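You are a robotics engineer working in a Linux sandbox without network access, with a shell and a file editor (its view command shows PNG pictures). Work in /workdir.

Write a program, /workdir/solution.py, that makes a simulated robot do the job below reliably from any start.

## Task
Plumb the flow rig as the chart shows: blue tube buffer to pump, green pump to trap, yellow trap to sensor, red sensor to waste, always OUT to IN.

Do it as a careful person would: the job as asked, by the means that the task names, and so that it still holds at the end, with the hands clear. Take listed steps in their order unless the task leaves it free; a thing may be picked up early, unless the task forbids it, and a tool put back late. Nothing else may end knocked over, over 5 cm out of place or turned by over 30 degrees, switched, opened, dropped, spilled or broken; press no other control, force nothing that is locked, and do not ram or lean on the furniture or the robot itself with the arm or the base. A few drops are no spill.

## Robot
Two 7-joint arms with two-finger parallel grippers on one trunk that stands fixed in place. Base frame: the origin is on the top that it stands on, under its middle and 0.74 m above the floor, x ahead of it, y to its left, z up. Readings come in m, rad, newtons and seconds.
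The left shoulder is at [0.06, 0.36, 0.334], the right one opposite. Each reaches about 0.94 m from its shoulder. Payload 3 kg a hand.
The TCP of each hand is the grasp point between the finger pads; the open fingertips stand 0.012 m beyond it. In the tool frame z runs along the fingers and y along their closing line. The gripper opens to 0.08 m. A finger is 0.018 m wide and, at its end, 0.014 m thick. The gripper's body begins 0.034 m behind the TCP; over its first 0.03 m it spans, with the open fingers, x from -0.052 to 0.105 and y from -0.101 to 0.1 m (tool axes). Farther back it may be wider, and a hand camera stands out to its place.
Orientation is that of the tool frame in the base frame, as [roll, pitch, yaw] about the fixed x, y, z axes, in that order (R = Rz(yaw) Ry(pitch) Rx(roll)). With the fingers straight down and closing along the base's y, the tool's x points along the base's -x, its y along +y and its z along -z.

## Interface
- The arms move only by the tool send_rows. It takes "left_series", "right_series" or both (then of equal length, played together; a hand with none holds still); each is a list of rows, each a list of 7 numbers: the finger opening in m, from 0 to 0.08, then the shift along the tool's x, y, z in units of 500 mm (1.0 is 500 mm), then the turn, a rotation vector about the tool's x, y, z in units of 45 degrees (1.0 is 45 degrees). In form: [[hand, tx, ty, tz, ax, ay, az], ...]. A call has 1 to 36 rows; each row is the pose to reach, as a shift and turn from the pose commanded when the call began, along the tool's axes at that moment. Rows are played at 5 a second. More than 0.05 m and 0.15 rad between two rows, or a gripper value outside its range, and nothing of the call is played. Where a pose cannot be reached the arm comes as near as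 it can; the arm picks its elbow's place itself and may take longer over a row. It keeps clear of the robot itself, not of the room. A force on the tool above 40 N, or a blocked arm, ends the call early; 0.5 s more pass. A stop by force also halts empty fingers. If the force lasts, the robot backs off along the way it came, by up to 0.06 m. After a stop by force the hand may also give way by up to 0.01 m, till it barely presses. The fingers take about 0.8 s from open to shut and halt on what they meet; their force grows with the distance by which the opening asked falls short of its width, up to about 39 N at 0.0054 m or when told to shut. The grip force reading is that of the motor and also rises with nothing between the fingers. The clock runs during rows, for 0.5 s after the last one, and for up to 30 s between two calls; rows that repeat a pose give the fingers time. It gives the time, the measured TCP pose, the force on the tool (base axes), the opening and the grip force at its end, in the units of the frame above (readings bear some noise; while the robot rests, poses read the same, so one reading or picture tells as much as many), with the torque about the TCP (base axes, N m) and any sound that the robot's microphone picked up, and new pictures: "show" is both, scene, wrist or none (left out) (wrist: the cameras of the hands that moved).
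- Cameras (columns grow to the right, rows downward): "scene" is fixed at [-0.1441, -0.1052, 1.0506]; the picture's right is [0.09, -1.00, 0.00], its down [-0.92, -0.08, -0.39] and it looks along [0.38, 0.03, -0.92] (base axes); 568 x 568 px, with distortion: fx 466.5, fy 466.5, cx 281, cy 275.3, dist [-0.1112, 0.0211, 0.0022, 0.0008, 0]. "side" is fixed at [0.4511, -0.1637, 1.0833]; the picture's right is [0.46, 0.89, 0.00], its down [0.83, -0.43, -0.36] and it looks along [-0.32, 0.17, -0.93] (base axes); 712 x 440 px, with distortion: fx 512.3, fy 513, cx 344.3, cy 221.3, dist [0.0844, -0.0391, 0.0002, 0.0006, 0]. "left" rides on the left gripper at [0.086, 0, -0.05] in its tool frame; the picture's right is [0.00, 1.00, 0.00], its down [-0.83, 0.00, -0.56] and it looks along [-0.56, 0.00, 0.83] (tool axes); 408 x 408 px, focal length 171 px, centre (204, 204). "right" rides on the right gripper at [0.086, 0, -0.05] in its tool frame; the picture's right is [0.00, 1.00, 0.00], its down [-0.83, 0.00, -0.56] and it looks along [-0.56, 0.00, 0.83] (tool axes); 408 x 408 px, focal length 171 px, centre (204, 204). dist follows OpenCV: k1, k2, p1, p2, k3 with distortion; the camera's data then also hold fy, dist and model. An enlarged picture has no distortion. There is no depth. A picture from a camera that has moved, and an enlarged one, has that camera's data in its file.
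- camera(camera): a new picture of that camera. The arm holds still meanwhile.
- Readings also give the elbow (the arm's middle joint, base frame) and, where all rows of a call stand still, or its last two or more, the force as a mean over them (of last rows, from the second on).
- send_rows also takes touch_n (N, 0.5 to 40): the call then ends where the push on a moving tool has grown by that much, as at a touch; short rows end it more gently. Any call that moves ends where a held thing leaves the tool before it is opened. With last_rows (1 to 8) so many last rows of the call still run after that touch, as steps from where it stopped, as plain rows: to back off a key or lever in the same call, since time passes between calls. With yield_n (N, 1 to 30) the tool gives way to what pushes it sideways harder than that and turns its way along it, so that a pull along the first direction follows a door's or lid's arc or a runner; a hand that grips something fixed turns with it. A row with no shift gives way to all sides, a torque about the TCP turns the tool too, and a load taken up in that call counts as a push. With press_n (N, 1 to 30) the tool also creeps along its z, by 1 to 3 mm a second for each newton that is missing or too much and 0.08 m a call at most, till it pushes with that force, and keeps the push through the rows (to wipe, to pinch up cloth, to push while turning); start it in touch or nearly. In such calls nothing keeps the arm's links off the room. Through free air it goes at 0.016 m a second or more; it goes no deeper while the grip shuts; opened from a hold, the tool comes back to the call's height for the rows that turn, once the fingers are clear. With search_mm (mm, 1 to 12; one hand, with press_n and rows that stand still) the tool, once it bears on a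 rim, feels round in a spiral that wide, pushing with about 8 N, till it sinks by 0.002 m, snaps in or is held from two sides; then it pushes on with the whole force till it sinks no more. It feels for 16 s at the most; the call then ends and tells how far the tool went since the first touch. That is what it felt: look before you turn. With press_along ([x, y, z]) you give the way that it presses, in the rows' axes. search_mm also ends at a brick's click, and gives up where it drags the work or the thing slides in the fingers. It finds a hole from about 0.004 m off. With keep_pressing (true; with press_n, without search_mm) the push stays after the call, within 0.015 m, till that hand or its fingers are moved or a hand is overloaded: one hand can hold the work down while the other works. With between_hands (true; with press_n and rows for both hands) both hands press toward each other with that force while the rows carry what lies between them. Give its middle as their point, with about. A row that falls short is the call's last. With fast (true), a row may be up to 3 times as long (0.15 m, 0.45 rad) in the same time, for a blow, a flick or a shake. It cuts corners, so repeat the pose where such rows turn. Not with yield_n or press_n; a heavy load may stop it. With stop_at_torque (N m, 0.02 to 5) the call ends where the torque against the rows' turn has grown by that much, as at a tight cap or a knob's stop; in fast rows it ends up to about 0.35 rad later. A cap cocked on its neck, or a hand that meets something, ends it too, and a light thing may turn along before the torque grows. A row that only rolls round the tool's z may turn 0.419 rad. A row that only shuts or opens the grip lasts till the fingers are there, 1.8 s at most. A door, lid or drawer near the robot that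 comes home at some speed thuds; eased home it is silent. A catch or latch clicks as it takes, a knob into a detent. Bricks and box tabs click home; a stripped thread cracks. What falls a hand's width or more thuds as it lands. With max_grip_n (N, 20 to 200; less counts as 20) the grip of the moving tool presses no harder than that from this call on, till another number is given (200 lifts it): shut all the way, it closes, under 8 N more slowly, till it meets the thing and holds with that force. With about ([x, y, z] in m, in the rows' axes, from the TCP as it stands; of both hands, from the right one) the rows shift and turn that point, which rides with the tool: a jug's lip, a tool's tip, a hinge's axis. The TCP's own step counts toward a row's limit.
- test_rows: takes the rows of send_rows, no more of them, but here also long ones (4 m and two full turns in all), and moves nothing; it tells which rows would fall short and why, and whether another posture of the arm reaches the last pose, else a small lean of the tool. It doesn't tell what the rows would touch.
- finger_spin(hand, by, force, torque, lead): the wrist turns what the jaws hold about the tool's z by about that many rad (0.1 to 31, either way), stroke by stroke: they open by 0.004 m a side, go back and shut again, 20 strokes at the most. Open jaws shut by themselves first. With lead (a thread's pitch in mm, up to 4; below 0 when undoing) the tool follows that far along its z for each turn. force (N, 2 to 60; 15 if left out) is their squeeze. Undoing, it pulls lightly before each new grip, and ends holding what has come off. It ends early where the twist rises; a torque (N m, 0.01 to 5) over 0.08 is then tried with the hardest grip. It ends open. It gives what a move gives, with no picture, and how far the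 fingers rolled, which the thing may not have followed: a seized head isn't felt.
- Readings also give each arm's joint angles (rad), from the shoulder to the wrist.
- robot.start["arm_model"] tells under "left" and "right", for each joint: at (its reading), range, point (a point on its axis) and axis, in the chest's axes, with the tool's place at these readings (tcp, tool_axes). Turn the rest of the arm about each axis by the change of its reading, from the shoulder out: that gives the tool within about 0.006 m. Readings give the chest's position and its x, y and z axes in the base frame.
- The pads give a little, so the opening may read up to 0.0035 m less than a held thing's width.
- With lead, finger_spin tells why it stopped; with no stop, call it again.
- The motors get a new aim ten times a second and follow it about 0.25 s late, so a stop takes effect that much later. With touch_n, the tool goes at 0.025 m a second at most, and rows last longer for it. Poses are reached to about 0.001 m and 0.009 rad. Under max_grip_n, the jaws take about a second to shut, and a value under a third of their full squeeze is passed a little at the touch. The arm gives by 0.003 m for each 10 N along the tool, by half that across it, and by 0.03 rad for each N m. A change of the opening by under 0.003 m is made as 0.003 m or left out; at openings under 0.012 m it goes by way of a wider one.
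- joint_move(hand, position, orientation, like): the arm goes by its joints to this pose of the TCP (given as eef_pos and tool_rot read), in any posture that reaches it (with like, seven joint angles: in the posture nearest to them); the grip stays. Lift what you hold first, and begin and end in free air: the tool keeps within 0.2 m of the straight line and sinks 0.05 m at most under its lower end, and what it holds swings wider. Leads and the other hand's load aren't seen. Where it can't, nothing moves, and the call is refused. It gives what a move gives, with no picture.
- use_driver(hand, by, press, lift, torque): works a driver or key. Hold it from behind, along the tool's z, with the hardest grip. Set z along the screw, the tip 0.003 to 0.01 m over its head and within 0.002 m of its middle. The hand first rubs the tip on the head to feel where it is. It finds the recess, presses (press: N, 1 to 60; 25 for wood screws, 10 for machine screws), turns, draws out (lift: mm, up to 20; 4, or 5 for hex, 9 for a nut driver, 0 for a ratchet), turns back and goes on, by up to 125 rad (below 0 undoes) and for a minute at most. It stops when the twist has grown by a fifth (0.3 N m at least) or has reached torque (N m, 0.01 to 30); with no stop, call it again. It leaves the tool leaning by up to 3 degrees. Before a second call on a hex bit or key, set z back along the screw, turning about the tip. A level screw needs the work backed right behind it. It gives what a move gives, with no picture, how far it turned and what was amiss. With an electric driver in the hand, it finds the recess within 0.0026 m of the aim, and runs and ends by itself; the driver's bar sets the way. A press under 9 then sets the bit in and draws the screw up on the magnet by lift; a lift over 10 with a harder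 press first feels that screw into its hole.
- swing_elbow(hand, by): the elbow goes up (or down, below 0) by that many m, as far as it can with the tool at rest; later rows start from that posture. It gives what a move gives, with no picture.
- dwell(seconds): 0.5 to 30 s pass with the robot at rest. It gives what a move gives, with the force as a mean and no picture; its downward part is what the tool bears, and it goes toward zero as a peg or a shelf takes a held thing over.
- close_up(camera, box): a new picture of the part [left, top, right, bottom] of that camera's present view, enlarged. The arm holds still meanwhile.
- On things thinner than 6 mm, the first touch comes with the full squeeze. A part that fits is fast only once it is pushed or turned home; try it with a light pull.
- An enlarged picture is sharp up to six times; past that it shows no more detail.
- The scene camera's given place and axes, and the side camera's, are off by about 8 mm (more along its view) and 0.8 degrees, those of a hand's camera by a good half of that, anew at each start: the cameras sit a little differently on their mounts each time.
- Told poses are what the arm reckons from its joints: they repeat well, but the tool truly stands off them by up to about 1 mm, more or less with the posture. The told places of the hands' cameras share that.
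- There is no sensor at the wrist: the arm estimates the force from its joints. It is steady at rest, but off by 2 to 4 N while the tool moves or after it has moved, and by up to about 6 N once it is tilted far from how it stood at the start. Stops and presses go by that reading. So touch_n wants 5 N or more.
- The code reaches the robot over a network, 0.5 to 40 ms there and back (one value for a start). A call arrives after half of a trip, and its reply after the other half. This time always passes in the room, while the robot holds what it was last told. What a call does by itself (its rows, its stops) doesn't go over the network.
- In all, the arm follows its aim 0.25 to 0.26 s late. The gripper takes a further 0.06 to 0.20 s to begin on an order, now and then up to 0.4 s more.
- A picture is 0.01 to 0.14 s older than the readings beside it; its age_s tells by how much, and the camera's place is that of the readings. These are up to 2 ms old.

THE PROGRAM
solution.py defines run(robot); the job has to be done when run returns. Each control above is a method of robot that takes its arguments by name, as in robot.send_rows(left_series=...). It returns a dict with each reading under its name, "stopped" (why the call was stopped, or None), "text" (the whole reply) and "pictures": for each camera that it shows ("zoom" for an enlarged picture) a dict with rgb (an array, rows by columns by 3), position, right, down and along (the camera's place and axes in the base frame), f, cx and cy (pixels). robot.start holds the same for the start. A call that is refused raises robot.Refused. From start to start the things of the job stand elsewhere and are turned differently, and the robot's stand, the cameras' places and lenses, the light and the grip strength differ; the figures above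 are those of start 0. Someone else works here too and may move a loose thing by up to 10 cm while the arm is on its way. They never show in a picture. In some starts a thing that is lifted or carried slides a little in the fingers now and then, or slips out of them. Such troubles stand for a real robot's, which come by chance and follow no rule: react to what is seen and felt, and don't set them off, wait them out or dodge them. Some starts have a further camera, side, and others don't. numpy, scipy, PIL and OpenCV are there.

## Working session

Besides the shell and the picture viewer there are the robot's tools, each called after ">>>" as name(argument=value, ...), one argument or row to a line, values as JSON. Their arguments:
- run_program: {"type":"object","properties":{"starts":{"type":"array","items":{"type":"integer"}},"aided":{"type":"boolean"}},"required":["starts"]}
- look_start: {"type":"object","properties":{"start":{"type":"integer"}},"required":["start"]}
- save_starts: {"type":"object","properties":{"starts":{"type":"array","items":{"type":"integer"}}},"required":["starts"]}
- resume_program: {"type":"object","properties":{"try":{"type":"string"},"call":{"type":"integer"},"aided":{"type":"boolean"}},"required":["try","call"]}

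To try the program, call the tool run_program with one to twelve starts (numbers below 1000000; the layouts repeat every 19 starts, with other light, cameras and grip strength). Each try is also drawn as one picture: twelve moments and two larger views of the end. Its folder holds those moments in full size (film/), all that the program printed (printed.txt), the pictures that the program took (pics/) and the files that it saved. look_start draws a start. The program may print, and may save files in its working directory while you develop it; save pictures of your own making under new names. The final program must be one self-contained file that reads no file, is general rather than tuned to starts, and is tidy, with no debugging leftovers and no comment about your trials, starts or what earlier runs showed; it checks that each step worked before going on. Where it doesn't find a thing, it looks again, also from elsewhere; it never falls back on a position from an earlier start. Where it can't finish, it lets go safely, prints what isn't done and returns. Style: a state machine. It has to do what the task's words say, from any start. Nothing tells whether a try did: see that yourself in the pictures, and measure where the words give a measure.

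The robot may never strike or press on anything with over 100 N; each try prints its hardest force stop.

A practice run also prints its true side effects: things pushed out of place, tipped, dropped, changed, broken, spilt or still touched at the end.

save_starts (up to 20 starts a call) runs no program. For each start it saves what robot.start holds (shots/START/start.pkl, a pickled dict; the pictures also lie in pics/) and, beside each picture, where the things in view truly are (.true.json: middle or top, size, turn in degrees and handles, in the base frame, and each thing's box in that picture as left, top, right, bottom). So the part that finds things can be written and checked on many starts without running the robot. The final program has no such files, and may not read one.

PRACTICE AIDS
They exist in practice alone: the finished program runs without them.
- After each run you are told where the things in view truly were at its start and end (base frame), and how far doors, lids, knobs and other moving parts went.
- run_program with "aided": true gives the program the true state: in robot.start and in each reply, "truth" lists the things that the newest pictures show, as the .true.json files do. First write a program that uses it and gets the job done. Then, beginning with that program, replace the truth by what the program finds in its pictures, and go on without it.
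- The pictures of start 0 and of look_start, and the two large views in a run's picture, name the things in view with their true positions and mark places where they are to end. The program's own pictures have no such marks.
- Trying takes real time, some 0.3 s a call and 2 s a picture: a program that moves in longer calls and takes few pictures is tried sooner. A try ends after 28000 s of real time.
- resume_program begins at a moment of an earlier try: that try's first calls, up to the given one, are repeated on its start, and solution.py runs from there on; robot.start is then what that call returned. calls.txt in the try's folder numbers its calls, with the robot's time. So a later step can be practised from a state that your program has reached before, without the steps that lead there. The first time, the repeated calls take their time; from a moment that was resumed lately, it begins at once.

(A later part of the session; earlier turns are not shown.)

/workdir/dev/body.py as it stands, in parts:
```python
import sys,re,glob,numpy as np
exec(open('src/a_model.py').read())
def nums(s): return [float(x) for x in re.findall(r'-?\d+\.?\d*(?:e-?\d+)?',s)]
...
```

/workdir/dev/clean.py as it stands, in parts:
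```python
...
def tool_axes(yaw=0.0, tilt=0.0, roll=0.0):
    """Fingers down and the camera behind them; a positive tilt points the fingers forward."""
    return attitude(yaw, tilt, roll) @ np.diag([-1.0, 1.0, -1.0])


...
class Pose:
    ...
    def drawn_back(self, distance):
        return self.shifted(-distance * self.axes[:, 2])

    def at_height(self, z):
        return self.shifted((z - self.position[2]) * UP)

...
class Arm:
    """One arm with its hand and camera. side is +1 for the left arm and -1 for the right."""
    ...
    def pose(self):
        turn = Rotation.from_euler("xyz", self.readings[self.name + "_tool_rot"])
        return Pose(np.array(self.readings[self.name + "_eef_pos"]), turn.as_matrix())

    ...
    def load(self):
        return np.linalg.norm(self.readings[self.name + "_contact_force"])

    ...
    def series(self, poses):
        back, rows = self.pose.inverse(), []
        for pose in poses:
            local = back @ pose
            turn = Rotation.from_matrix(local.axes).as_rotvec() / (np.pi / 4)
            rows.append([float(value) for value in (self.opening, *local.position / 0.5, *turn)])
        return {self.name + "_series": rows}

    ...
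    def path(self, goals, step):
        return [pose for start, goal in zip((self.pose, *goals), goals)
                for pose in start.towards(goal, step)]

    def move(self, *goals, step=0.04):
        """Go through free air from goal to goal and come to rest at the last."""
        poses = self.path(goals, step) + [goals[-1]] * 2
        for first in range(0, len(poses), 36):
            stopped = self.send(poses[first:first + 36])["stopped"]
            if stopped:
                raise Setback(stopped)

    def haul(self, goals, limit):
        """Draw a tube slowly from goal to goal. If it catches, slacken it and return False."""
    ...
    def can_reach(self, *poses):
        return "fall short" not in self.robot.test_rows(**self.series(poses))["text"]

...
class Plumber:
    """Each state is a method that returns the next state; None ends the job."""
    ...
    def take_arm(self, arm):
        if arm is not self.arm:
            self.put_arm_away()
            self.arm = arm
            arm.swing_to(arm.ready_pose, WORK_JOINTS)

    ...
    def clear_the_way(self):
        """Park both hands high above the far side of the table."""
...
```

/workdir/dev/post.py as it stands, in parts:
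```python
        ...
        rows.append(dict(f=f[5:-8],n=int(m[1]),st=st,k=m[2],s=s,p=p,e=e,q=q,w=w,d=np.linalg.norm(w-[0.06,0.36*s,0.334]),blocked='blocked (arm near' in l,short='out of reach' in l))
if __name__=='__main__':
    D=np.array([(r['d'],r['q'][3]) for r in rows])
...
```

```bash
cd /workdir && cat > dev/x_reach.py <<'EOF'
import pickle
def run(robot):
    p = Plumber(robot); p.clear_the_way(); arm = p.arms[int(abs(robot.start['left_eef_pos'][0]*1e4)) % 1 + WHICH(robot)]
    p.take_arm(arm); s = arm.side; rng = np.random.default_rng(5 + s); out = []
    arm.move(Pose(np.array([0.205, -0.08 * s, 0.16]), tool_axes(0, -6)))
    for i in range(3500):
        x, y, yaw, tilt = rng.uniform([0.02, -0.3, -115, -30], [0.27, 0.24, 115, 32])
        g = Pose(np.array([x, y * s, 0.015]), tool_axes(yaw * s, tilt))
        t = robot.test_rows(**arm.series([g.at_height(0.076), g.drawn_back(0.04), g]))['text']
        out.append((x, y, yaw, tilt, t))
    pickle.dump((s, out), open('reach.pkl', 'wb'))
def WHICH(robot): return int(robot.start['left_eef_pos'][0] == 0.5252)
EOF
cat dev/clean.py dev/x_reach.py > solution.py
```

```text
(no output)
```

>>> run_program(
  starts=[0,2],
  aided=true,
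)

```text
start 0: the program ran to its end; ended at 152 s after 3506 calls; force stops 0; side effects: none; picture: runs/025_start0/film.png
truly, at the start (base frame, m): yellow tube middle [0.148, 0.188, 0.003]; yellow connector middle [0.249, 0.223, 0.007], turned -84.0 degrees; yellow connector middle [0.254, 0.173, 0.007], turned -84.0 degrees; red tube middle [0.149, 0.017, 0.003]; red connector middle [0.247, 0.064, 0.007], turned -75.0 degrees; red connector middle [0.253, 0.018, 0.007], turned -75.0 degrees; blue tube middle [0.14, -0.062, 0.003]; blue connector middle [0.248, -0.047, 0.007], turned -92.0 degrees; blue connector middle [0.239, -0.093, 0.007], turned -94.0 degrees; green tube middle [0.035, -0.101, 0.004]; green connector middle [0.134, -0.059, 0.007], turned -80.0 degrees; green connector middle [0.141, -0.112, 0.007], turned -82.0 degrees; plumbing chart middle [0.519, 0.045, 0.133], turned -86.0 degrees
truly, at the end (base frame, m): yellow tube middle [0.148, 0.188, 0.003]; yellow connector middle [0.249, 0.223, 0.007], turned -84.0 degrees; yellow connector middle [0.254, 0.173, 0.007], turned -84.0 degrees; red tube middle [0.149, 0.017, 0.003]; red connector middle [0.247, 0.064, 0.007], turned -75.0 degrees; red connector middle [0.253, 0.018, 0.007], turned -75.0 degrees; blue tube middle [0.14, -0.062, 0.003]; blue connector middle [0.248, -0.047, 0.007], turned -92.0 degrees; blue connector middle [0.239, -0.093, 0.007], turned -94.0 degrees; green tube middle [0.035, -0.101, 0.004]; green connector middle [0.134, -0.059, 0.007], turned -80.0 degrees; green connector middle [0.141, -0.112, 0.007], turned -82.0 degrees; plumbing chart middle [0.519, 0.045, 0.133], turned -86.0 degrees

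start 2: the program ran to its end; ended at 75 s after 3506 calls; force stops 0; side effects: none; picture: runs/025_start2/film.png
truly, at the start (base frame, m): yellow tube middle [0.024, 0.2, 0.003]; yellow connector middle [0.131, 0.192, 0.007], turned -108.0 degrees; yellow connector middle [0.115, 0.145, 0.007], turned -108.0 degrees; red tube middle [0.125, 0.006, 0.005]; red connector middle [0.214, 0.067, 0.007], turned -71.0 degrees; red connector middle [0.231, 0.014, 0.007], turned -70.0 degrees; blue tube middle [0.137, 0.01, 0.004]; blue connector middle [0.238, -0.027, 0.006], turned -124.0 degrees; blue connector middle [0.209, -0.068, 0.006], turned -123.0 degrees; green tube middle [0.059, -0.181, 0.003]; green connector middle [0.162, -0.155, 0.007], turned -90.0 degrees; green connector middle [0.163, -0.205, 0.007], turned -90.0 degrees; plumbing chart middle [0.522, -0.006, 0.133], turned -88.0 degrees
truly, at the end (base frame, m): yellow tube middle [0.024, 0.2, 0.003]; yellow connector middle [0.131, 0.192, 0.007], turned -108.0 degrees; yellow connector middle [0.115, 0.145, 0.007], turned -108.0 degrees; red tube middle [0.125, 0.006, 0.005]; red connector middle [0.214, 0.067, 0.007], turned -71.0 degrees; red connector middle [0.231, 0.014, 0.007], turned -70.0 degrees; blue tube middle [0.137, 0.01, 0.004]; blue connector middle [0.238, -0.027, 0.006], turned -124.0 degrees; blue connector middle [0.209, -0.068, 0.006], turned -123.0 degrees; green tube middle [0.059, -0.181, 0.003]; green connector middle [0.162, -0.155, 0.007], turned -90.0 degrees; green connector middle [0.163, -0.205, 0.007], turned -90.0 degrees; plumbing chart middle [0.522, -0.006, 0.133], turned -88.0 degrees
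```

```bash
cd /workdir; cat > dev/reach.py <<'EOF'
import pickle,numpy as np,cv2
exec(open('src/a_model.py').read())
D=[]
for r in ('025_start0','025_start2'):
    s,out=pickle.load(open(f'runs/{r}/reach.pkl','rb'))
    for x,y,yaw,tilt,t in out:
        k=0 if 'fall short' not in t else 1 if 'body' in t else 2
        z=tool_axes(yaw,tilt)[:,2]; w=np.array([x,y,0.015])-0.21*z
        D.append((x,y,yaw,tilt,*w,k,s,'another posture' in t))
D=np.array(D)
if __name__=='__main__':
    print([(s,np.bincount(D[D[:,8]==s,7].astype(int))) for s in (1,-1)])
    ims=[]
    for lo in np.arange(-115,115,230/8):
        im=np.full((400,400,3),255,np.uint8); px=lambda x,y:(int(190-y*550),int(300-x*700))
        for v in np.arange(-0.3,0.41,0.1): cv2.line(im,px(v,-1),px(v,1),(200,200,200) if abs(v)>.01 else (0,0,0)); cv2.line(im,px(-1,v),px(1,v),(200,200,200) if abs(v)>.01 else (0,0,0))
        for d in D[(D[:,2]>=lo)&(D[:,2]<lo+230/8)]:
            cv2.circle(im,px(d[4],d[5]),2,[(0,160,0),(0,0,255),(255,0,0)][int(d[7])],-1 if d[3]>0 else 1)
        cv2.putText(im,f'yaw {lo:.0f}..{lo+29:.0f}',(5,390),0,0.6,(0,0,0),2); ims.append(im)
    cv2.imwrite('v/a.png',np.vstack([np.hstack(ims[:4]),np.hstack(ims[4:])]))
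EOF
python3 dev/reach.py
```

```text
[(1, array([1528, 1395,  577])), (-1, array([1557, 1375,  568]))]
```

View /workdir/v/a.png

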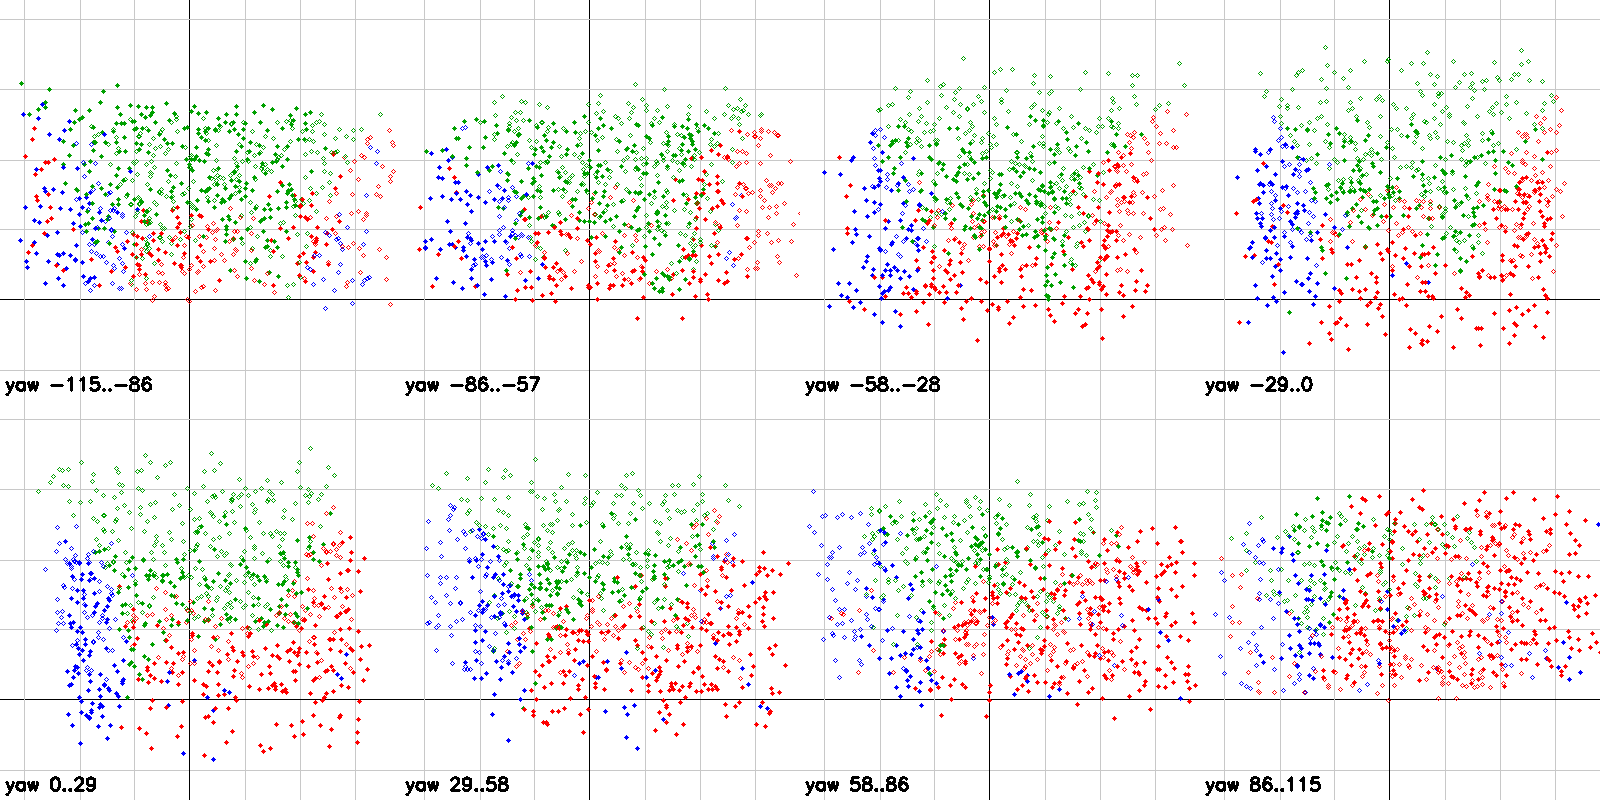

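```bash
cd /workdir && cat > dev/reachfit.py <<'EOF'
import sys; sys.path.insert(0,'dev')
from reach import *
from scipy.optimize import minimize
np.set_printoptions(precision=3,suppress=True,linewidth=170)
R=np.array([tool_axes(d[2],d[3]) for d in D]); P=np.c_[D[:,:2],np.full(len(D),0.015)]; ok=D[:,7]==0
W=D[:,4:7]; yaw=D[:,2]; tilt=D[:,3]
def terms(t):
    out=[np.linalg.norm(W-[0.06,0.36,0.334],axis=1)-t[0]]
    for k in t[1:].reshape(-1,6):
        Q=P+R@k[:3]; out.append(np.linalg.norm(Q[:,:2]-k[3:5],axis=1)-k[5])
    return np.array(out)
def loss(t):
    m=-0.004*np.log(np.exp(-terms(t)/0.004).sum(0)); return np.mean(np.logaddexp(0,-np.where(ok,1,-1)*m/0.008))
t0=np.r_[0.265, 0,0,-0.21,0.06,-0.36,0.2, 0,0,-0.21,0,0,0.11, 0.09,0,-0.07,0,0,0.07, 0.1,-0.1,-0.2,0,-0.1,0.15]
for extra in ([],[0.0,0.1,-0.05,0,0,0.06],[0.2,0.0,-0.2,-0.1,-0.3,0.3]):
    r=minimize(loss,np.r_[t0,extra],method='L-BFGS-B',options=dict(maxiter=400)); T=terms(r.x); m=T.min(0)
    print(r.fun,np.mean((m>0)==ok),r.x[0]); print(np.c_[r.x[1:].reshape(-1,6),[np.sum((T.argmin(0)==k)&(m<0)) for k in range(1,len(T))]])
    print([(lo,round(ok[(m>lo)&(m<lo+0.01)].mean(),2)) for lo in np.round(np.arange(-0.04,0.06,0.01),2)])
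EOF
python3 dev/reachfit.py
```

```text
0.3726308249131706 0.8754285714285714 0.2639498493850474
[[   0.027    0.04    -0.171   -0.014   -0.48     0.362 1542.   ]
 [  -0.024    0.03    -0.122   -0.008    0.02     0.155 1192.   ]
 [   0.094   -0.001   -0.129   -0.004    0.006    0.057  140.   ]
 [   0.077   -0.063   -0.205   -0.074   -0.134   -0.033    0.   ]]
[(np.float64(-0.04), np.float64(0.13)), (np.float64(-0.03), np.float64(0.2)), (np.float64(-0.02), np.float64(0.24)), (np.float64(-0.01), np.float64(0.37)), (np.float64(0.0), np.float64(0.53)), (np.float64(0.01), np.float64(0.75)), (np.float64(0.02), np.float64(0.85)), (np.float64(0.03), np.float64(0.87)), (np.float64(0.04), np.float64(0.92)), (np.float64(0.05), np.float64(0.94))]
0.22897559703327552 0.9094285714285715 0.26315296334399574
[[   0.016   -0.014   -0.093    0.05    -0.383    0.21   915.   ]
 [   0.001    0.011   -0.12    -0.028    0.012    0.156 1034.   ]
 [   0.077    0.014   -0.112   -0.022   -0.007    0.015    0.   ]
 [   0.077   -0.065   -0.207   -0.083   -0.132   -0.056    0.   ]
 [  -0.227    0.172   -0.502   -0.174   -0.104    0.33   935.   ]]
[(np.float64(-0.04), np.float64(0.1)), (np.float64(-0.03), np.float64(0.12)), (np.float64(-0.02), np.float64(0.17)), (np.float64(-0.01), np.float64(0.34)), (np.float64(0.0), np.float64(0.5)), (np.float64(0.01), np.float64(0.82)), (np.float64(0.02), np.float64(0.92)), (np.float64(0.03), np.float64(0.96)), (np.float64(0.04), np.float64(0.99)), (np.float64(0.05), np.float64(1.0))]
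0.37263078519994947 0.8754285714285714 0.2639505425397641
[[   0.027    0.04    -0.171   -0.014   -0.48     0.362 1542.   ]
 [  -0.024    0.03    -0.122   -0.008    0.02     0.155 1192.   ]
 [   0.094   -0.001   -0.129   -0.004    0.006    0.057  140.   ]
 [   0.059    0.072   -0.223   -0.245   -0.254   -0.478    0.   ]
 [  -0.143    0.119   -0.232   -0.413   -0.588   -0.167    0.   ]]
[(np.float64(-0.04), np.float64(0.13)), (np.float64(-0.03), np.float64(0.2)), (np.float64(-0.02), np.float64(0.24)), (np.float64(-0.01), np.float64(0.37)), (np.float64(0.0), np.float64(0.53)), (np.float64(0.01), np.float64(0.75)), (np.float64(0.02), np.float64(0.85)), (np.float64(0.03), np.float64(0.87)), (np.float64(0.04), np.float64(0.92)), (np.float64(0.05), np.float64(0.94))]
```

```bash
cd /workdir && cat > dev/reachfit.py <<'EOF'
import sys; sys.path.insert(0,'dev')
from reach import *
from scipy.optimize import minimize
np.set_printoptions(precision=3,suppress=True,linewidth=170)
R=np.array([tool_axes(d[2],d[3]) for d in D]); P=np.c_[D[:,:2],np.full(len(D),0.015)]; ok=D[:,7]==0
W=D[:,4:7]; yaw=D[:,2]; tilt=D[:,3]; Q=P-0.11*R[:,:,2]
def terms(t):
    return np.array([np.linalg.norm(W-[0.06,0.36,0.334],axis=1)-t[0],np.linalg.norm(Q[:,:2]-[0.06,-0.36],axis=1)-t[1],np.linalg.norm(Q[:,:2],axis=1)-t[2],
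      W[:,0]+t[3]*W[:,1]-t[4]-t[5]*yaw/100])
def loss(t):
    m=-0.003*np.log(np.exp(-terms(t)/0.003).sum(0)); return np.mean(np.logaddexp(0,-np.where(ok,1,-1)*m/0.008))
r=minimize(loss,[0.265,0.19,0.13,0.3,0.05,0.2],method='L-BFGS-B'); print(r.x,r.fun)
for x in (r.x,np.round(r.x,2)):
    T=terms(x); m=T.min(0); print(x,np.mean((m>0)==ok))
    for k in range(4): print(k,[(float(lo),round(float(ok[(m>lo)&(m<lo+0.01)&(T.argmin(0)==k)].mean()),2)) for lo in np.round(np.arange(-0.04,0.06,0.01),2)])
EOF
python3 dev/reachfit.py
```

```text
[0.265 0.192 0.127 0.396 0.009 0.184] 0.33466783394190863
[0.265 0.192 0.127 0.396 0.009 0.184] 0.8884285714285715
0 [(-0.04, 0.19), (-0.03, 0.18), (-0.02, 0.17), (-0.01, 0.24), (0.0, 0.38), (0.01, 0.81), (0.02, 0.87), (0.03, 0.91), (0.04, 0.98), (0.05, 1.0)]
1 [(-0.04, 0.03), (-0.03, 0.14), (-0.02, 0.27), (-0.01, 0.31), (0.0, 0.57), (0.01, 0.73), (0.02, 0.92), (0.03, 1.0), (0.04, 1.0), (0.05, 1.0)]
2 [(-0.04, 0.01), (-0.03, 0.17), (-0.02, 0.2), (-0.01, 0.42), (0.0, 0.49), (0.01, 0.82), (0.02, 0.93), (0.03, 0.97), (0.04, 0.99), (0.05, 1.0)]
3 [(-0.04, 0.3), (-0.03, 0.21), (-0.02, 0.29), (-0.01, 0.26), (0.0, 0.44), (0.01, 0.53), (0.02, 0.64), (0.03, 0.8), (0.04, 0.68), (0.05, 0.83)]
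[0.26 0.19 0.13 0.4  0.01 0.18] 0.8845714285714286
0 [(-0.04, 0.19), (-0.03, 0.15), (-0.02, 0.22), (-0.01, 0.21), (0.0, 0.28), (0.01, 0.66), (0.02, 0.91), (0.03, 0.92), (0.04, 0.94), (0.05, 0.98)]
1 [(-0.04, 0.01), (-0.03, 0.14), (-0.02, 0.19), (-0.01, 0.33), (0.0, 0.52), (0.01, 0.68), (0.02, 0.91), (0.03, 1.0), (0.04, 1.0), (0.05, 1.0)]
2 [(-0.04, 0.05), (-0.03, 0.19), (-0.02, 0.26), (-0.01, 0.45), (0.0, 0.6), (0.01, 0.81), (0.02, 0.93), (0.03, 0.96), (0.04, 1.0), (0.05, 0.99)]
3 [(-0.04, 0.24), (-0.03, 0.21), (-0.02, 0.27), (-0.01, 0.3), (0.0, 0.42), (0.01, 0.5), (0.02, 0.68), (0.03, 0.77), (0.04, 0.71), (0.05, 0.81)]
```

```bash
cd /workdir && grep -A4 -n "^TAKE red" runs/024_start30/dev.txt | head -8 | cut -c1-150; cat > dev/x_hoist.py <<'EOF'
def run(robot):
    readings = dict(robot.start)
    name = min(('left', 'right'), key=lambda n: readings[n + '_eef_pos'][2])
    arm = Arm(robot, readings, name, 1 if name == 'left' else -1); arm.opening = 0.0
    def show(tag):
        r = robot.camera(camera='scene')
        print(tag, round(r['time_s']), np.round(arm.pose.position, 3), arm.readings[name + '_contact_force'], arm.width, arm.readings[name + '_joint angles'],
              [(t['centre'], t['yaw'] + 90, t['tilt'] - 90) for t in r['truth'] if t['name'] == COL + ' connector'])
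    P = lambda x, y, z, tilt=10: Pose(np.array([x, y, z]), tool_axes(0, tilt))
    for i, g in enumerate([arm.pose.at_height(0.1), P(0.22, -0.1, 0.25), P(0.26, -0.13, 0.42)]):
        print(arm.haul([g], 6.0)); show(i)
    robot.camera(camera=name)
    for i, g in enumerate([P(0.26, -0.13, 0.36), P(0.22, -0.13, 0.30), P(0.17, -0.13, 0.24), P(0.16, -0.17, 0.15), P(0.21, -0.18, 0.06)]):
        arm.move(g, step=0.015); show(i)
    robot.camera(camera=name)
COL = 'red'
EOF
cat dev/clean.py dev/x_hoist.py > solution.py
```

```text
415:TAKE red tube in WASTE IN left
416-    #356 385.5 send l ['touch_n'] p [ 0.1914 -0.0585  0.0151] [-38.7  21.9  -0. ] F [0.0, 0.5, 1.2] w 0.033 q [ 2.1  0.7 -0.9  2.6 -0.8 -0.4  1.6]
417-    #357 386.9 send l  p [ 0.1913 -0.0584  0.0152] [-39.2  21.9   0.1] F [0.1, 1.2, 0.9] w 0.0119 q [ 2.1  0.7 -0.9  2.6 -0.8 -0.4  1.6] ey 0.116 
418-    #358 388.3 send l ['touch_n'] p [ 0.1843 -0.0533  0.0375] [-39.3  22.    0. ] F [1.6, -1.0, -0.9] w 0.0119 q [ 2.2  0.6 -0.9  2.7 -0.8 -0.3  1
419-    #359 389.5 send l  p [ 0.1844 -0.0533  0.0374] [-39.3  21.9   0. ] F [1.6, -1.2, -1.3] w 0.0119 q [ 2.2  0.6 -0.9  2.7 -0.8 -0.3  1.6] ey 0.13
--
443:TAKE red tube in WASTE IN left
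444-    #380 416.0 send l ['touch_n'] p [ 0.2064 -0.1227  0.0153] [-23.9   6.8   0.3] F [0.4, -0.1, 1.2] w 0.0335 q [ 1.5  0.5 -0.2  2.4 -0.1  0.2  1.
```

>>> resume_program(
  try="024_start30",
  call=359,
  aided=true,
)

```text
start 30: the program crashed; ended at 394 s after 3 calls; force stops 0; side effects: rig red tube b is still touched; picture: runs/026_start30/film.png
truly, at the start (base frame, m): yellow tube middle [0.096, 0.152, 0.005]; yellow connector middle [0.165, 0.233, 0.007], turned -54.0 degrees; yellow connector middle [0.194, 0.194, 0.007], turned -53.0 degrees; red tube middle [0.105, 0.141, 0.005]; red connector middle [0.204, 0.102, 0.007], turned -126.0 degrees; red connector middle [0.174, 0.059, 0.007], turned -125.0 degrees; blue tube middle [0.058, -0.087, 0.004]; blue connector middle [0.14, -0.018, 0.007], turned -63.0 degrees; blue connector middle [0.162, -0.063, 0.007], turned -63.0 degrees; green tube middle [0.14, -0.117, 0.003]; green connector middle [0.246, -0.13, 0.007], turned -110.0 degrees; green connector middle [0.229, -0.177, 0.007], turned -110.0 degrees; plumbing chart middle [0.508, -0.004, 0.133], turned -91.0 degrees
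truly, at the end (base frame, m): yellow tube middle [0.188, 0.031, 0.047]; yellow connector middle [0.269, 0.086, 0.047], turned -90.0 degrees; yellow connector middle [0.269, -0.086, 0.047], turned -92.0 degrees; red tube middle [0.171, 0.048, 0.045]; red connector middle [0.268, -0.004, 0.008], turned -140.0 degrees; red connector middle [0.187, -0.056, 0.092], turned -126.0 degrees; blue tube middle [0.193, 0.099, 0.044]; blue connector middle [0.269, 0.224, 0.047], turned -89.0 degrees; blue connector middle [0.269, 0.026, 0.047], turned -90.0 degrees; green tube middle [0.187, 0.032, 0.054]; green connector middle [0.269, 0.138, 0.047], turned -89.0 degrees; green connector middle [0.269, -0.026, 0.047], turned -90.0 degrees; plumbing chart middle [0.508, -0.004, 0.133], turned -91.0 degrees
True
Traceback (most recent call last):
  File "solution.py", line 1549, in run
    print(arm.haul([g], 6.0)); show(i)
                               ~~~~^^^
  File "solution.py", line 1545, in show
    print(tag, round(r['time_s']), np.round(arm.pose.position, 3), arm.readings[name + '_contact_force'], arm.width, arm.readings[name + '_joint angles'],
                     ~^^^^^^^^^^
KeyError: 'time_s'
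```

```bash
cd /workdir && sed -i "s/round(r\['time_s'\])/round(arm.readings['time_s'])/" dev/x_hoist.py && cat dev/clean.py dev/x_hoist.py > solution.py
```

```text
(no output)
```

>>> resume_program(
  try="024_start30",
  call=359,
  aided=true,
)

```text
start 30: the program ran to its end; ended at 421 s after 21 calls; force stops 0; side effects: rig red tube b is still touched; picture: runs/027_start30/film.png
truly, at the start (base frame, m): yellow tube middle [0.096, 0.152, 0.005]; yellow connector middle [0.165, 0.233, 0.007], turned -54.0 degrees; yellow connector middle [0.194, 0.194, 0.007], turned -53.0 degrees; red tube middle [0.105, 0.141, 0.005]; red connector middle [0.204, 0.102, 0.007], turned -126.0 degrees; red connector middle [0.174, 0.059, 0.007], turned -125.0 degrees; blue tube middle [0.058, -0.087, 0.004]; blue connector middle [0.14, -0.018, 0.007], turned -63.0 degrees; blue connector middle [0.162, -0.063, 0.007], turned -63.0 degrees; green tube middle [0.14, -0.117, 0.003]; green connector middle [0.246, -0.13, 0.007], turned -110.0 degrees; green connector middle [0.229, -0.177, 0.007], turned -110.0 degrees; plumbing chart middle [0.508, -0.004, 0.133], turned -91.0 degrees
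truly, at the end (base frame, m): yellow tube middle [0.185, 0.022, 0.049]; yellow connector middle [0.268, 0.086, 0.047], turned -89.0 degrees; yellow connector middle [0.269, -0.086, 0.047], turned -92.0 degrees; red tube middle [0.132, -0.05, 0.035]; red connector middle [0.183, 0.077, 0.044], turned -24.0 degrees; red connector middle [0.212, -0.179, 0.052], turned -92.0 degrees; blue tube middle [0.196, 0.094, 0.046]; blue connector middle [0.269, 0.223, 0.047], turned -87.0 degrees; blue connector middle [0.269, 0.026, 0.047], turned -90.0 degrees; green tube middle [0.187, 0.028, 0.036]; green connector middle [0.269, 0.138, 0.047], turned -89.0 degrees; green connector middle [0.269, -0.026, 0.047], turned -90.0 degrees; plumbing chart middle [0.508, -0.004, 0.133], turned -91.0 degrees
True
0 394 [ 0.184 -0.054  0.1  ] [1.5, -0.4, -1.6] 0.0119 [2.292, 0.307, -1.073, 2.714, -0.874, -0.075, 1.48] [([0.268, -0.004, 0.008], -50.0, -7), ([0.187, -0.056, 0.092], -36.0, 5)]
True
1 402 [ 0.22 -0.1   0.25] [0.9, -0.2, -2.0] 0.0118 [2.183, -0.138, -0.901, 2.407, -0.387, 0.812, 1.553] [([0.269, 0.013, 0.009], -22.0, -15), ([0.222, -0.1, 0.242], -3.0, -3)]
True
2 410 [ 0.26 -0.13  0.42] [2.8, 1.2, -3.4] 0.0118 [2.173, -0.218, -0.862, 2.009, -0.356, 1.251, 1.428] [([0.221, 0.052, 0.105], 154.0, -57), ([0.262, -0.13, 0.412], -2.0, -3)]
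0 412 [ 0.26  -0.13   0.361] [2.2, -1.0, 0.0] 0.0118 [2.185, -0.18, -0.909, 2.131, -0.346, 1.089, 1.438] [([0.191, 0.064, 0.077], 124.0, -73), ([0.262, -0.131, 0.353], -3.0, -4)]
1 414 [ 0.22 -0.13  0.3 ] [1.8, -0.7, -0.7] 0.0118 [2.18, -0.12, -0.864, 2.258, -0.316, 0.944, 1.506] [([0.183, 0.073, 0.058], 103.0, -56), ([0.221, -0.13, 0.291], -3.0, -4)]
2 416 [ 0.171 -0.13   0.24 ] [1.6, -1.2, 0.3] 0.0118 [2.192, -0.031, -0.801, 2.363, -0.279, 0.785, 1.583] [([0.183, 0.073, 0.058], 103.0, -56), ([0.172, -0.13, 0.232], -3.0, -3)]
3 419 [ 0.16 -0.17  0.15] [1.8, 0.3, 0.0] 0.0118 [2.166, 0.337, -0.74, 2.281, 0.089, 0.588, 1.382] [([0.183, 0.077, 0.044], 66.0, -36), ([0.162, -0.17, 0.141], -3.0, -3)]
4 421 [ 0.21  -0.179  0.06 ] [2.3, -1.0, 0.5] 0.0118 [1.923, 0.59, -0.557, 2.189, 0.297, 0.435, 1.185] [([0.183, 0.077, 0.044], 66.0, -36), ([0.212, -0.179, 0.052], -2.0, -3)]
```

```bash
cd /workdir && ls && wc -l src/*.py && cat dev/build.sh && cat src/a_model.py
```

```text
__pycache__
dev
pics
runs
shots
solution.py
src
src_013
src_015
src_017
src_021
start0
v
  191 src/a_model.py
  377 src/b_see.py
  188 src/c_plan.py
  153 src/d_move.py
  629 src/e_job.py
 1538 total
cd /workdir
cat src/a_model.py src/b_see.py src/c_plan.py src/d_move.py src/e_job.py > dev/clean.py
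if [ "$1" = final ]; then cp dev/clean.py solution.py; else cat dev/clean.py dev/wrap.py > solution.py; fi
python3 -m py_compile solution.py && wc -l solution.py
"""Plumb the flow rig: join each module's OUT to the next one's IN with the tube of its colour.

The program is a state machine (class Plumber). Each hand's camera is first calibrated on the
rig's ports. Then each connector is looked for, measured from three sides, gripped by its collar
(after being laid out afresh if it lies badly), carried to its port and pressed in until it snaps.
Lengths are in metres and angles in degrees, in the base frame unless a comment says otherwise.
"""
import contextlib
import itertools
from dataclasses import dataclass, field, replace

import cv2
import numpy as np
from scipy.optimize import least_squares
from scipy.spatial.transform import Rotation

# The job: the colour of each tube, the module whose OUT it leaves and the one whose IN it enters.
JOB = (("blue", "BUFFER", "PUMP"), ("green", "PUMP", "TRAP"),
       ("yellow", "TRAP", "SENSOR"), ("red", "SENSOR", "WASTE"))

# The build of the rig. Its frame: x into the panel, y along it to the left, z up from the table.
MODULES = ("BUFFER", "TRAP", "PUMP", "SENSOR", "WASTE")
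MODULE_PITCH, MODULE_WIDTH, MODULE_DEPTH, MODULE_HEIGHT = 0.112, 0.096, 0.095, 0.085
MODULE_TOPS = {"BUFFER": (0.031, 0.19), "TRAP": (0.0185, 0.14), "PUMP": (0.031, 0.11),
               "SENSOR": (0.036, 0.098), "WASTE": (0.031, 0.19)}  # radius and height
PORT_OFFSETS = {"IN": 0.026, "OUT": -0.026}  # a module's only port is in its middle
PORT_HEIGHT, PORT_HOLE, PORT_RING = 0.047, 0.0034, 0.0082
BAND_HEIGHT = 0.0745

# A connector along its axis, from its middle: (rear, front, radius) of each part.
COLLAR, RELIEF, NOSE = (-0.013, 0.011, 0.0065), (-0.021, -0.013, 0.0035), (0.011, 0.021, 0.003)
TUBE_RADIUS, TUBE_LENGTH = 0.0023, 0.36

# Paints after white balance: hue, its tolerance, and the saturations of "none" and "all".
PAINTS = {"blue": (226, 14, 0.20, 0.48), "green": (132, 30, 0.12, 0.32),
          "yellow": (46, 18, 0.30, 0.58), "red": (0, 20, 0.26, 0.54)}

UP = np.array([0.0, 0.0, 1.0])
CIRCLE = np.array([[np.cos(turn), np.sin(turn)] for turn in np.radians(np.arange(0, 360, 12))])


def unit(vector):
    return vector / np.linalg.norm(vector, axis=-1, keepdims=True)


def wrap(angle):
    return (angle + 180.0) % 360.0 - 180.0


def grid(*ranges):
    """All combinations of the values in the ranges, along a new last axis."""
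    return np.stack(np.meshgrid(*ranges, indexing="ij"), axis=-1)


def attitude(yaw=0.0, pitch=0.0, roll=0.0):
    """The axes (as columns) of a thing that points along +x, turned left, nose up and rolled."""
    return Rotation.from_euler("ZYX", [yaw, -pitch, roll], degrees=True).as_matrix()


def tool_axes(yaw=0.0, tilt=0.0, roll=0.0):
    """Fingers down and the camera behind them; a positive tilt points the fingers forward."""
    return attitude(yaw, tilt, roll) @ np.diag([-1.0, 1.0, -1.0])


def heading_of(direction):
    return np.degrees(np.arctan2(direction[1], direction[0]))


def pitch_of(direction):
    return np.degrees(np.arcsin(np.clip(direction[2], -1.0, 1.0)))


@dataclass(frozen=True)
class Port:
    """A port of the rig and the colour that belongs in it."""
    colour: str
    module: str
    kind: str

    def __str__(self):
        return f"{self.colour} tube in {self.module} {self.kind}"

    @property
    def partner(self):
        """The port for the tube's other end."""
        return next(port for port in PORTS if port.colour == self.colour and port != self)


PORTS = [Port(colour, module, kind) for colour, source, sink in JOB
         for module, kind in ((source, "OUT"), (sink, "IN"))]


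@dataclass
class Pose:
    position: np.ndarray
    axes: np.ndarray

    def __matmul__(self, other):
        return Pose(self.place(other.position), self.axes @ other.axes)

    def place(self, points):
        return self.position + np.asarray(points) @ self.axes.T

    def inverse(self):
        return Pose(-self.position @ self.axes, self.axes.T)

    def shifted(self, shift):
        return Pose(self.position + shift, self.axes)

    def drawn_back(self, distance):
        return self.shifted(-distance * self.axes[:, 2])

    def at_height(self, z):
        return self.shifted((z - self.position[2]) * UP)

    def is_near(self, other, distance, turn):
        return (np.linalg.norm(self.position - other.position) < distance
                and np.abs(self.axes - other.axes).max() < np.radians(turn))

    def towards(self, goal, step, turn=0.12):
        """Poses on the straight way to the goal, at most step (m) and turn (rad) apart."""
        shift = goal.position - self.position
        twist = Rotation.from_matrix(self.axes.T @ goal.axes).as_rotvec()
        count = int(max(np.linalg.norm(shift) / step, np.linalg.norm(twist) / turn)) + 1
        return [Pose(self.position + part * shift,
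                     self.axes @ Rotation.from_rotvec(part * twist).as_matrix())
                for part in np.arange(1, count + 1) / count]


@dataclass
class Connector:
    centre: np.ndarray
    axis: np.ndarray  # from the tube to the nose
    quality: float = 1.0

    def at(self, along):
        return self.centre + np.multiply.outer(along, self.axis)

    def rims(self, rear, front, radius):
        """Points round the two ends of a cylinder on the connector's axis."""
        side = unit(np.cross(self.axis, UP + [1e-3, 0.0, 0.0]))
        ring = CIRCLE @ np.array([side, np.cross(self.axis, side)])
        return (self.at([rear, front])[:, None] + radius * ring).reshape(-1, 3)


class Rig:
    """Where the rig stands: the middle of its panel's foot, and its turn."""

    def __init__(self, x, y, z, yaw):
        self.pose = np.array([x, y, z, yaw])
        self.origin, self.yaw, self.axes = self.pose[:3], yaw, attitude(yaw)
        self.inward = self.axes[:, 0]

    def to_base(self, points):
        return self.origin + np.asarray(points) @ self.axes.T

    def to_rig(self, points):
        return (np.asarray(points) - self.origin) @ self.axes

    @staticmethod
    def module_y(module):
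        return MODULE_PITCH * ((len(MODULES) - 1) / 2 - MODULES.index(module))

    @classmethod
    def port_y(cls, port):
        paired = sum(other.module == port.module for other in PORTS) > 1
        return cls.module_y(port.module) + paired * PORT_OFFSETS[port.kind]

    def mouth(self, port):
        return self.to_base([0.0, self.port_y(port), PORT_HEIGHT])

    def seat(self, port):
        """A connector that is home in this port."""
        return Connector(self.mouth(port) - COLLAR[1] * self.inward, self.inward)

    def clearance(self, points, plugged):
        """The least distance of the points from the rig and from the plugged connectors."""
        half = self.module_y(MODULES[0]) + MODULE_PITCH / 2
        reach = (COLLAR[1] - RELIEF[0]) / 2
        # Upright blocks: middle x and y, half length and width, a radius round that, and height.
        blocks = [(MODULE_DEPTH / 2, 0.0, MODULE_DEPTH / 2, half, 0.0, MODULE_HEIGHT)]
        blocks += [(0.046, self.module_y(module), 0.0, 0.0, radius, height)
                   for module, (radius, height) in MODULE_TOPS.items()]
        blocks += [(-reach, self.port_y(port), reach, COLLAR[2], 0.0, PORT_HEIGHT + COLLAR[2])
                   for port in plugged]
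        blocks, local = np.array(blocks), self.to_rig(points)[:, None]
        beside = np.maximum(np.abs(local[..., :2] - blocks[:, :2]) - blocks[:, 2:4], 0.0)
        beside = np.maximum(np.linalg.norm(beside, axis=-1) - blocks[:, 4], 0.0)
        return float(np.hypot(beside, np.maximum(local[..., 2] - blocks[:, 5], 0.0)).min())
```

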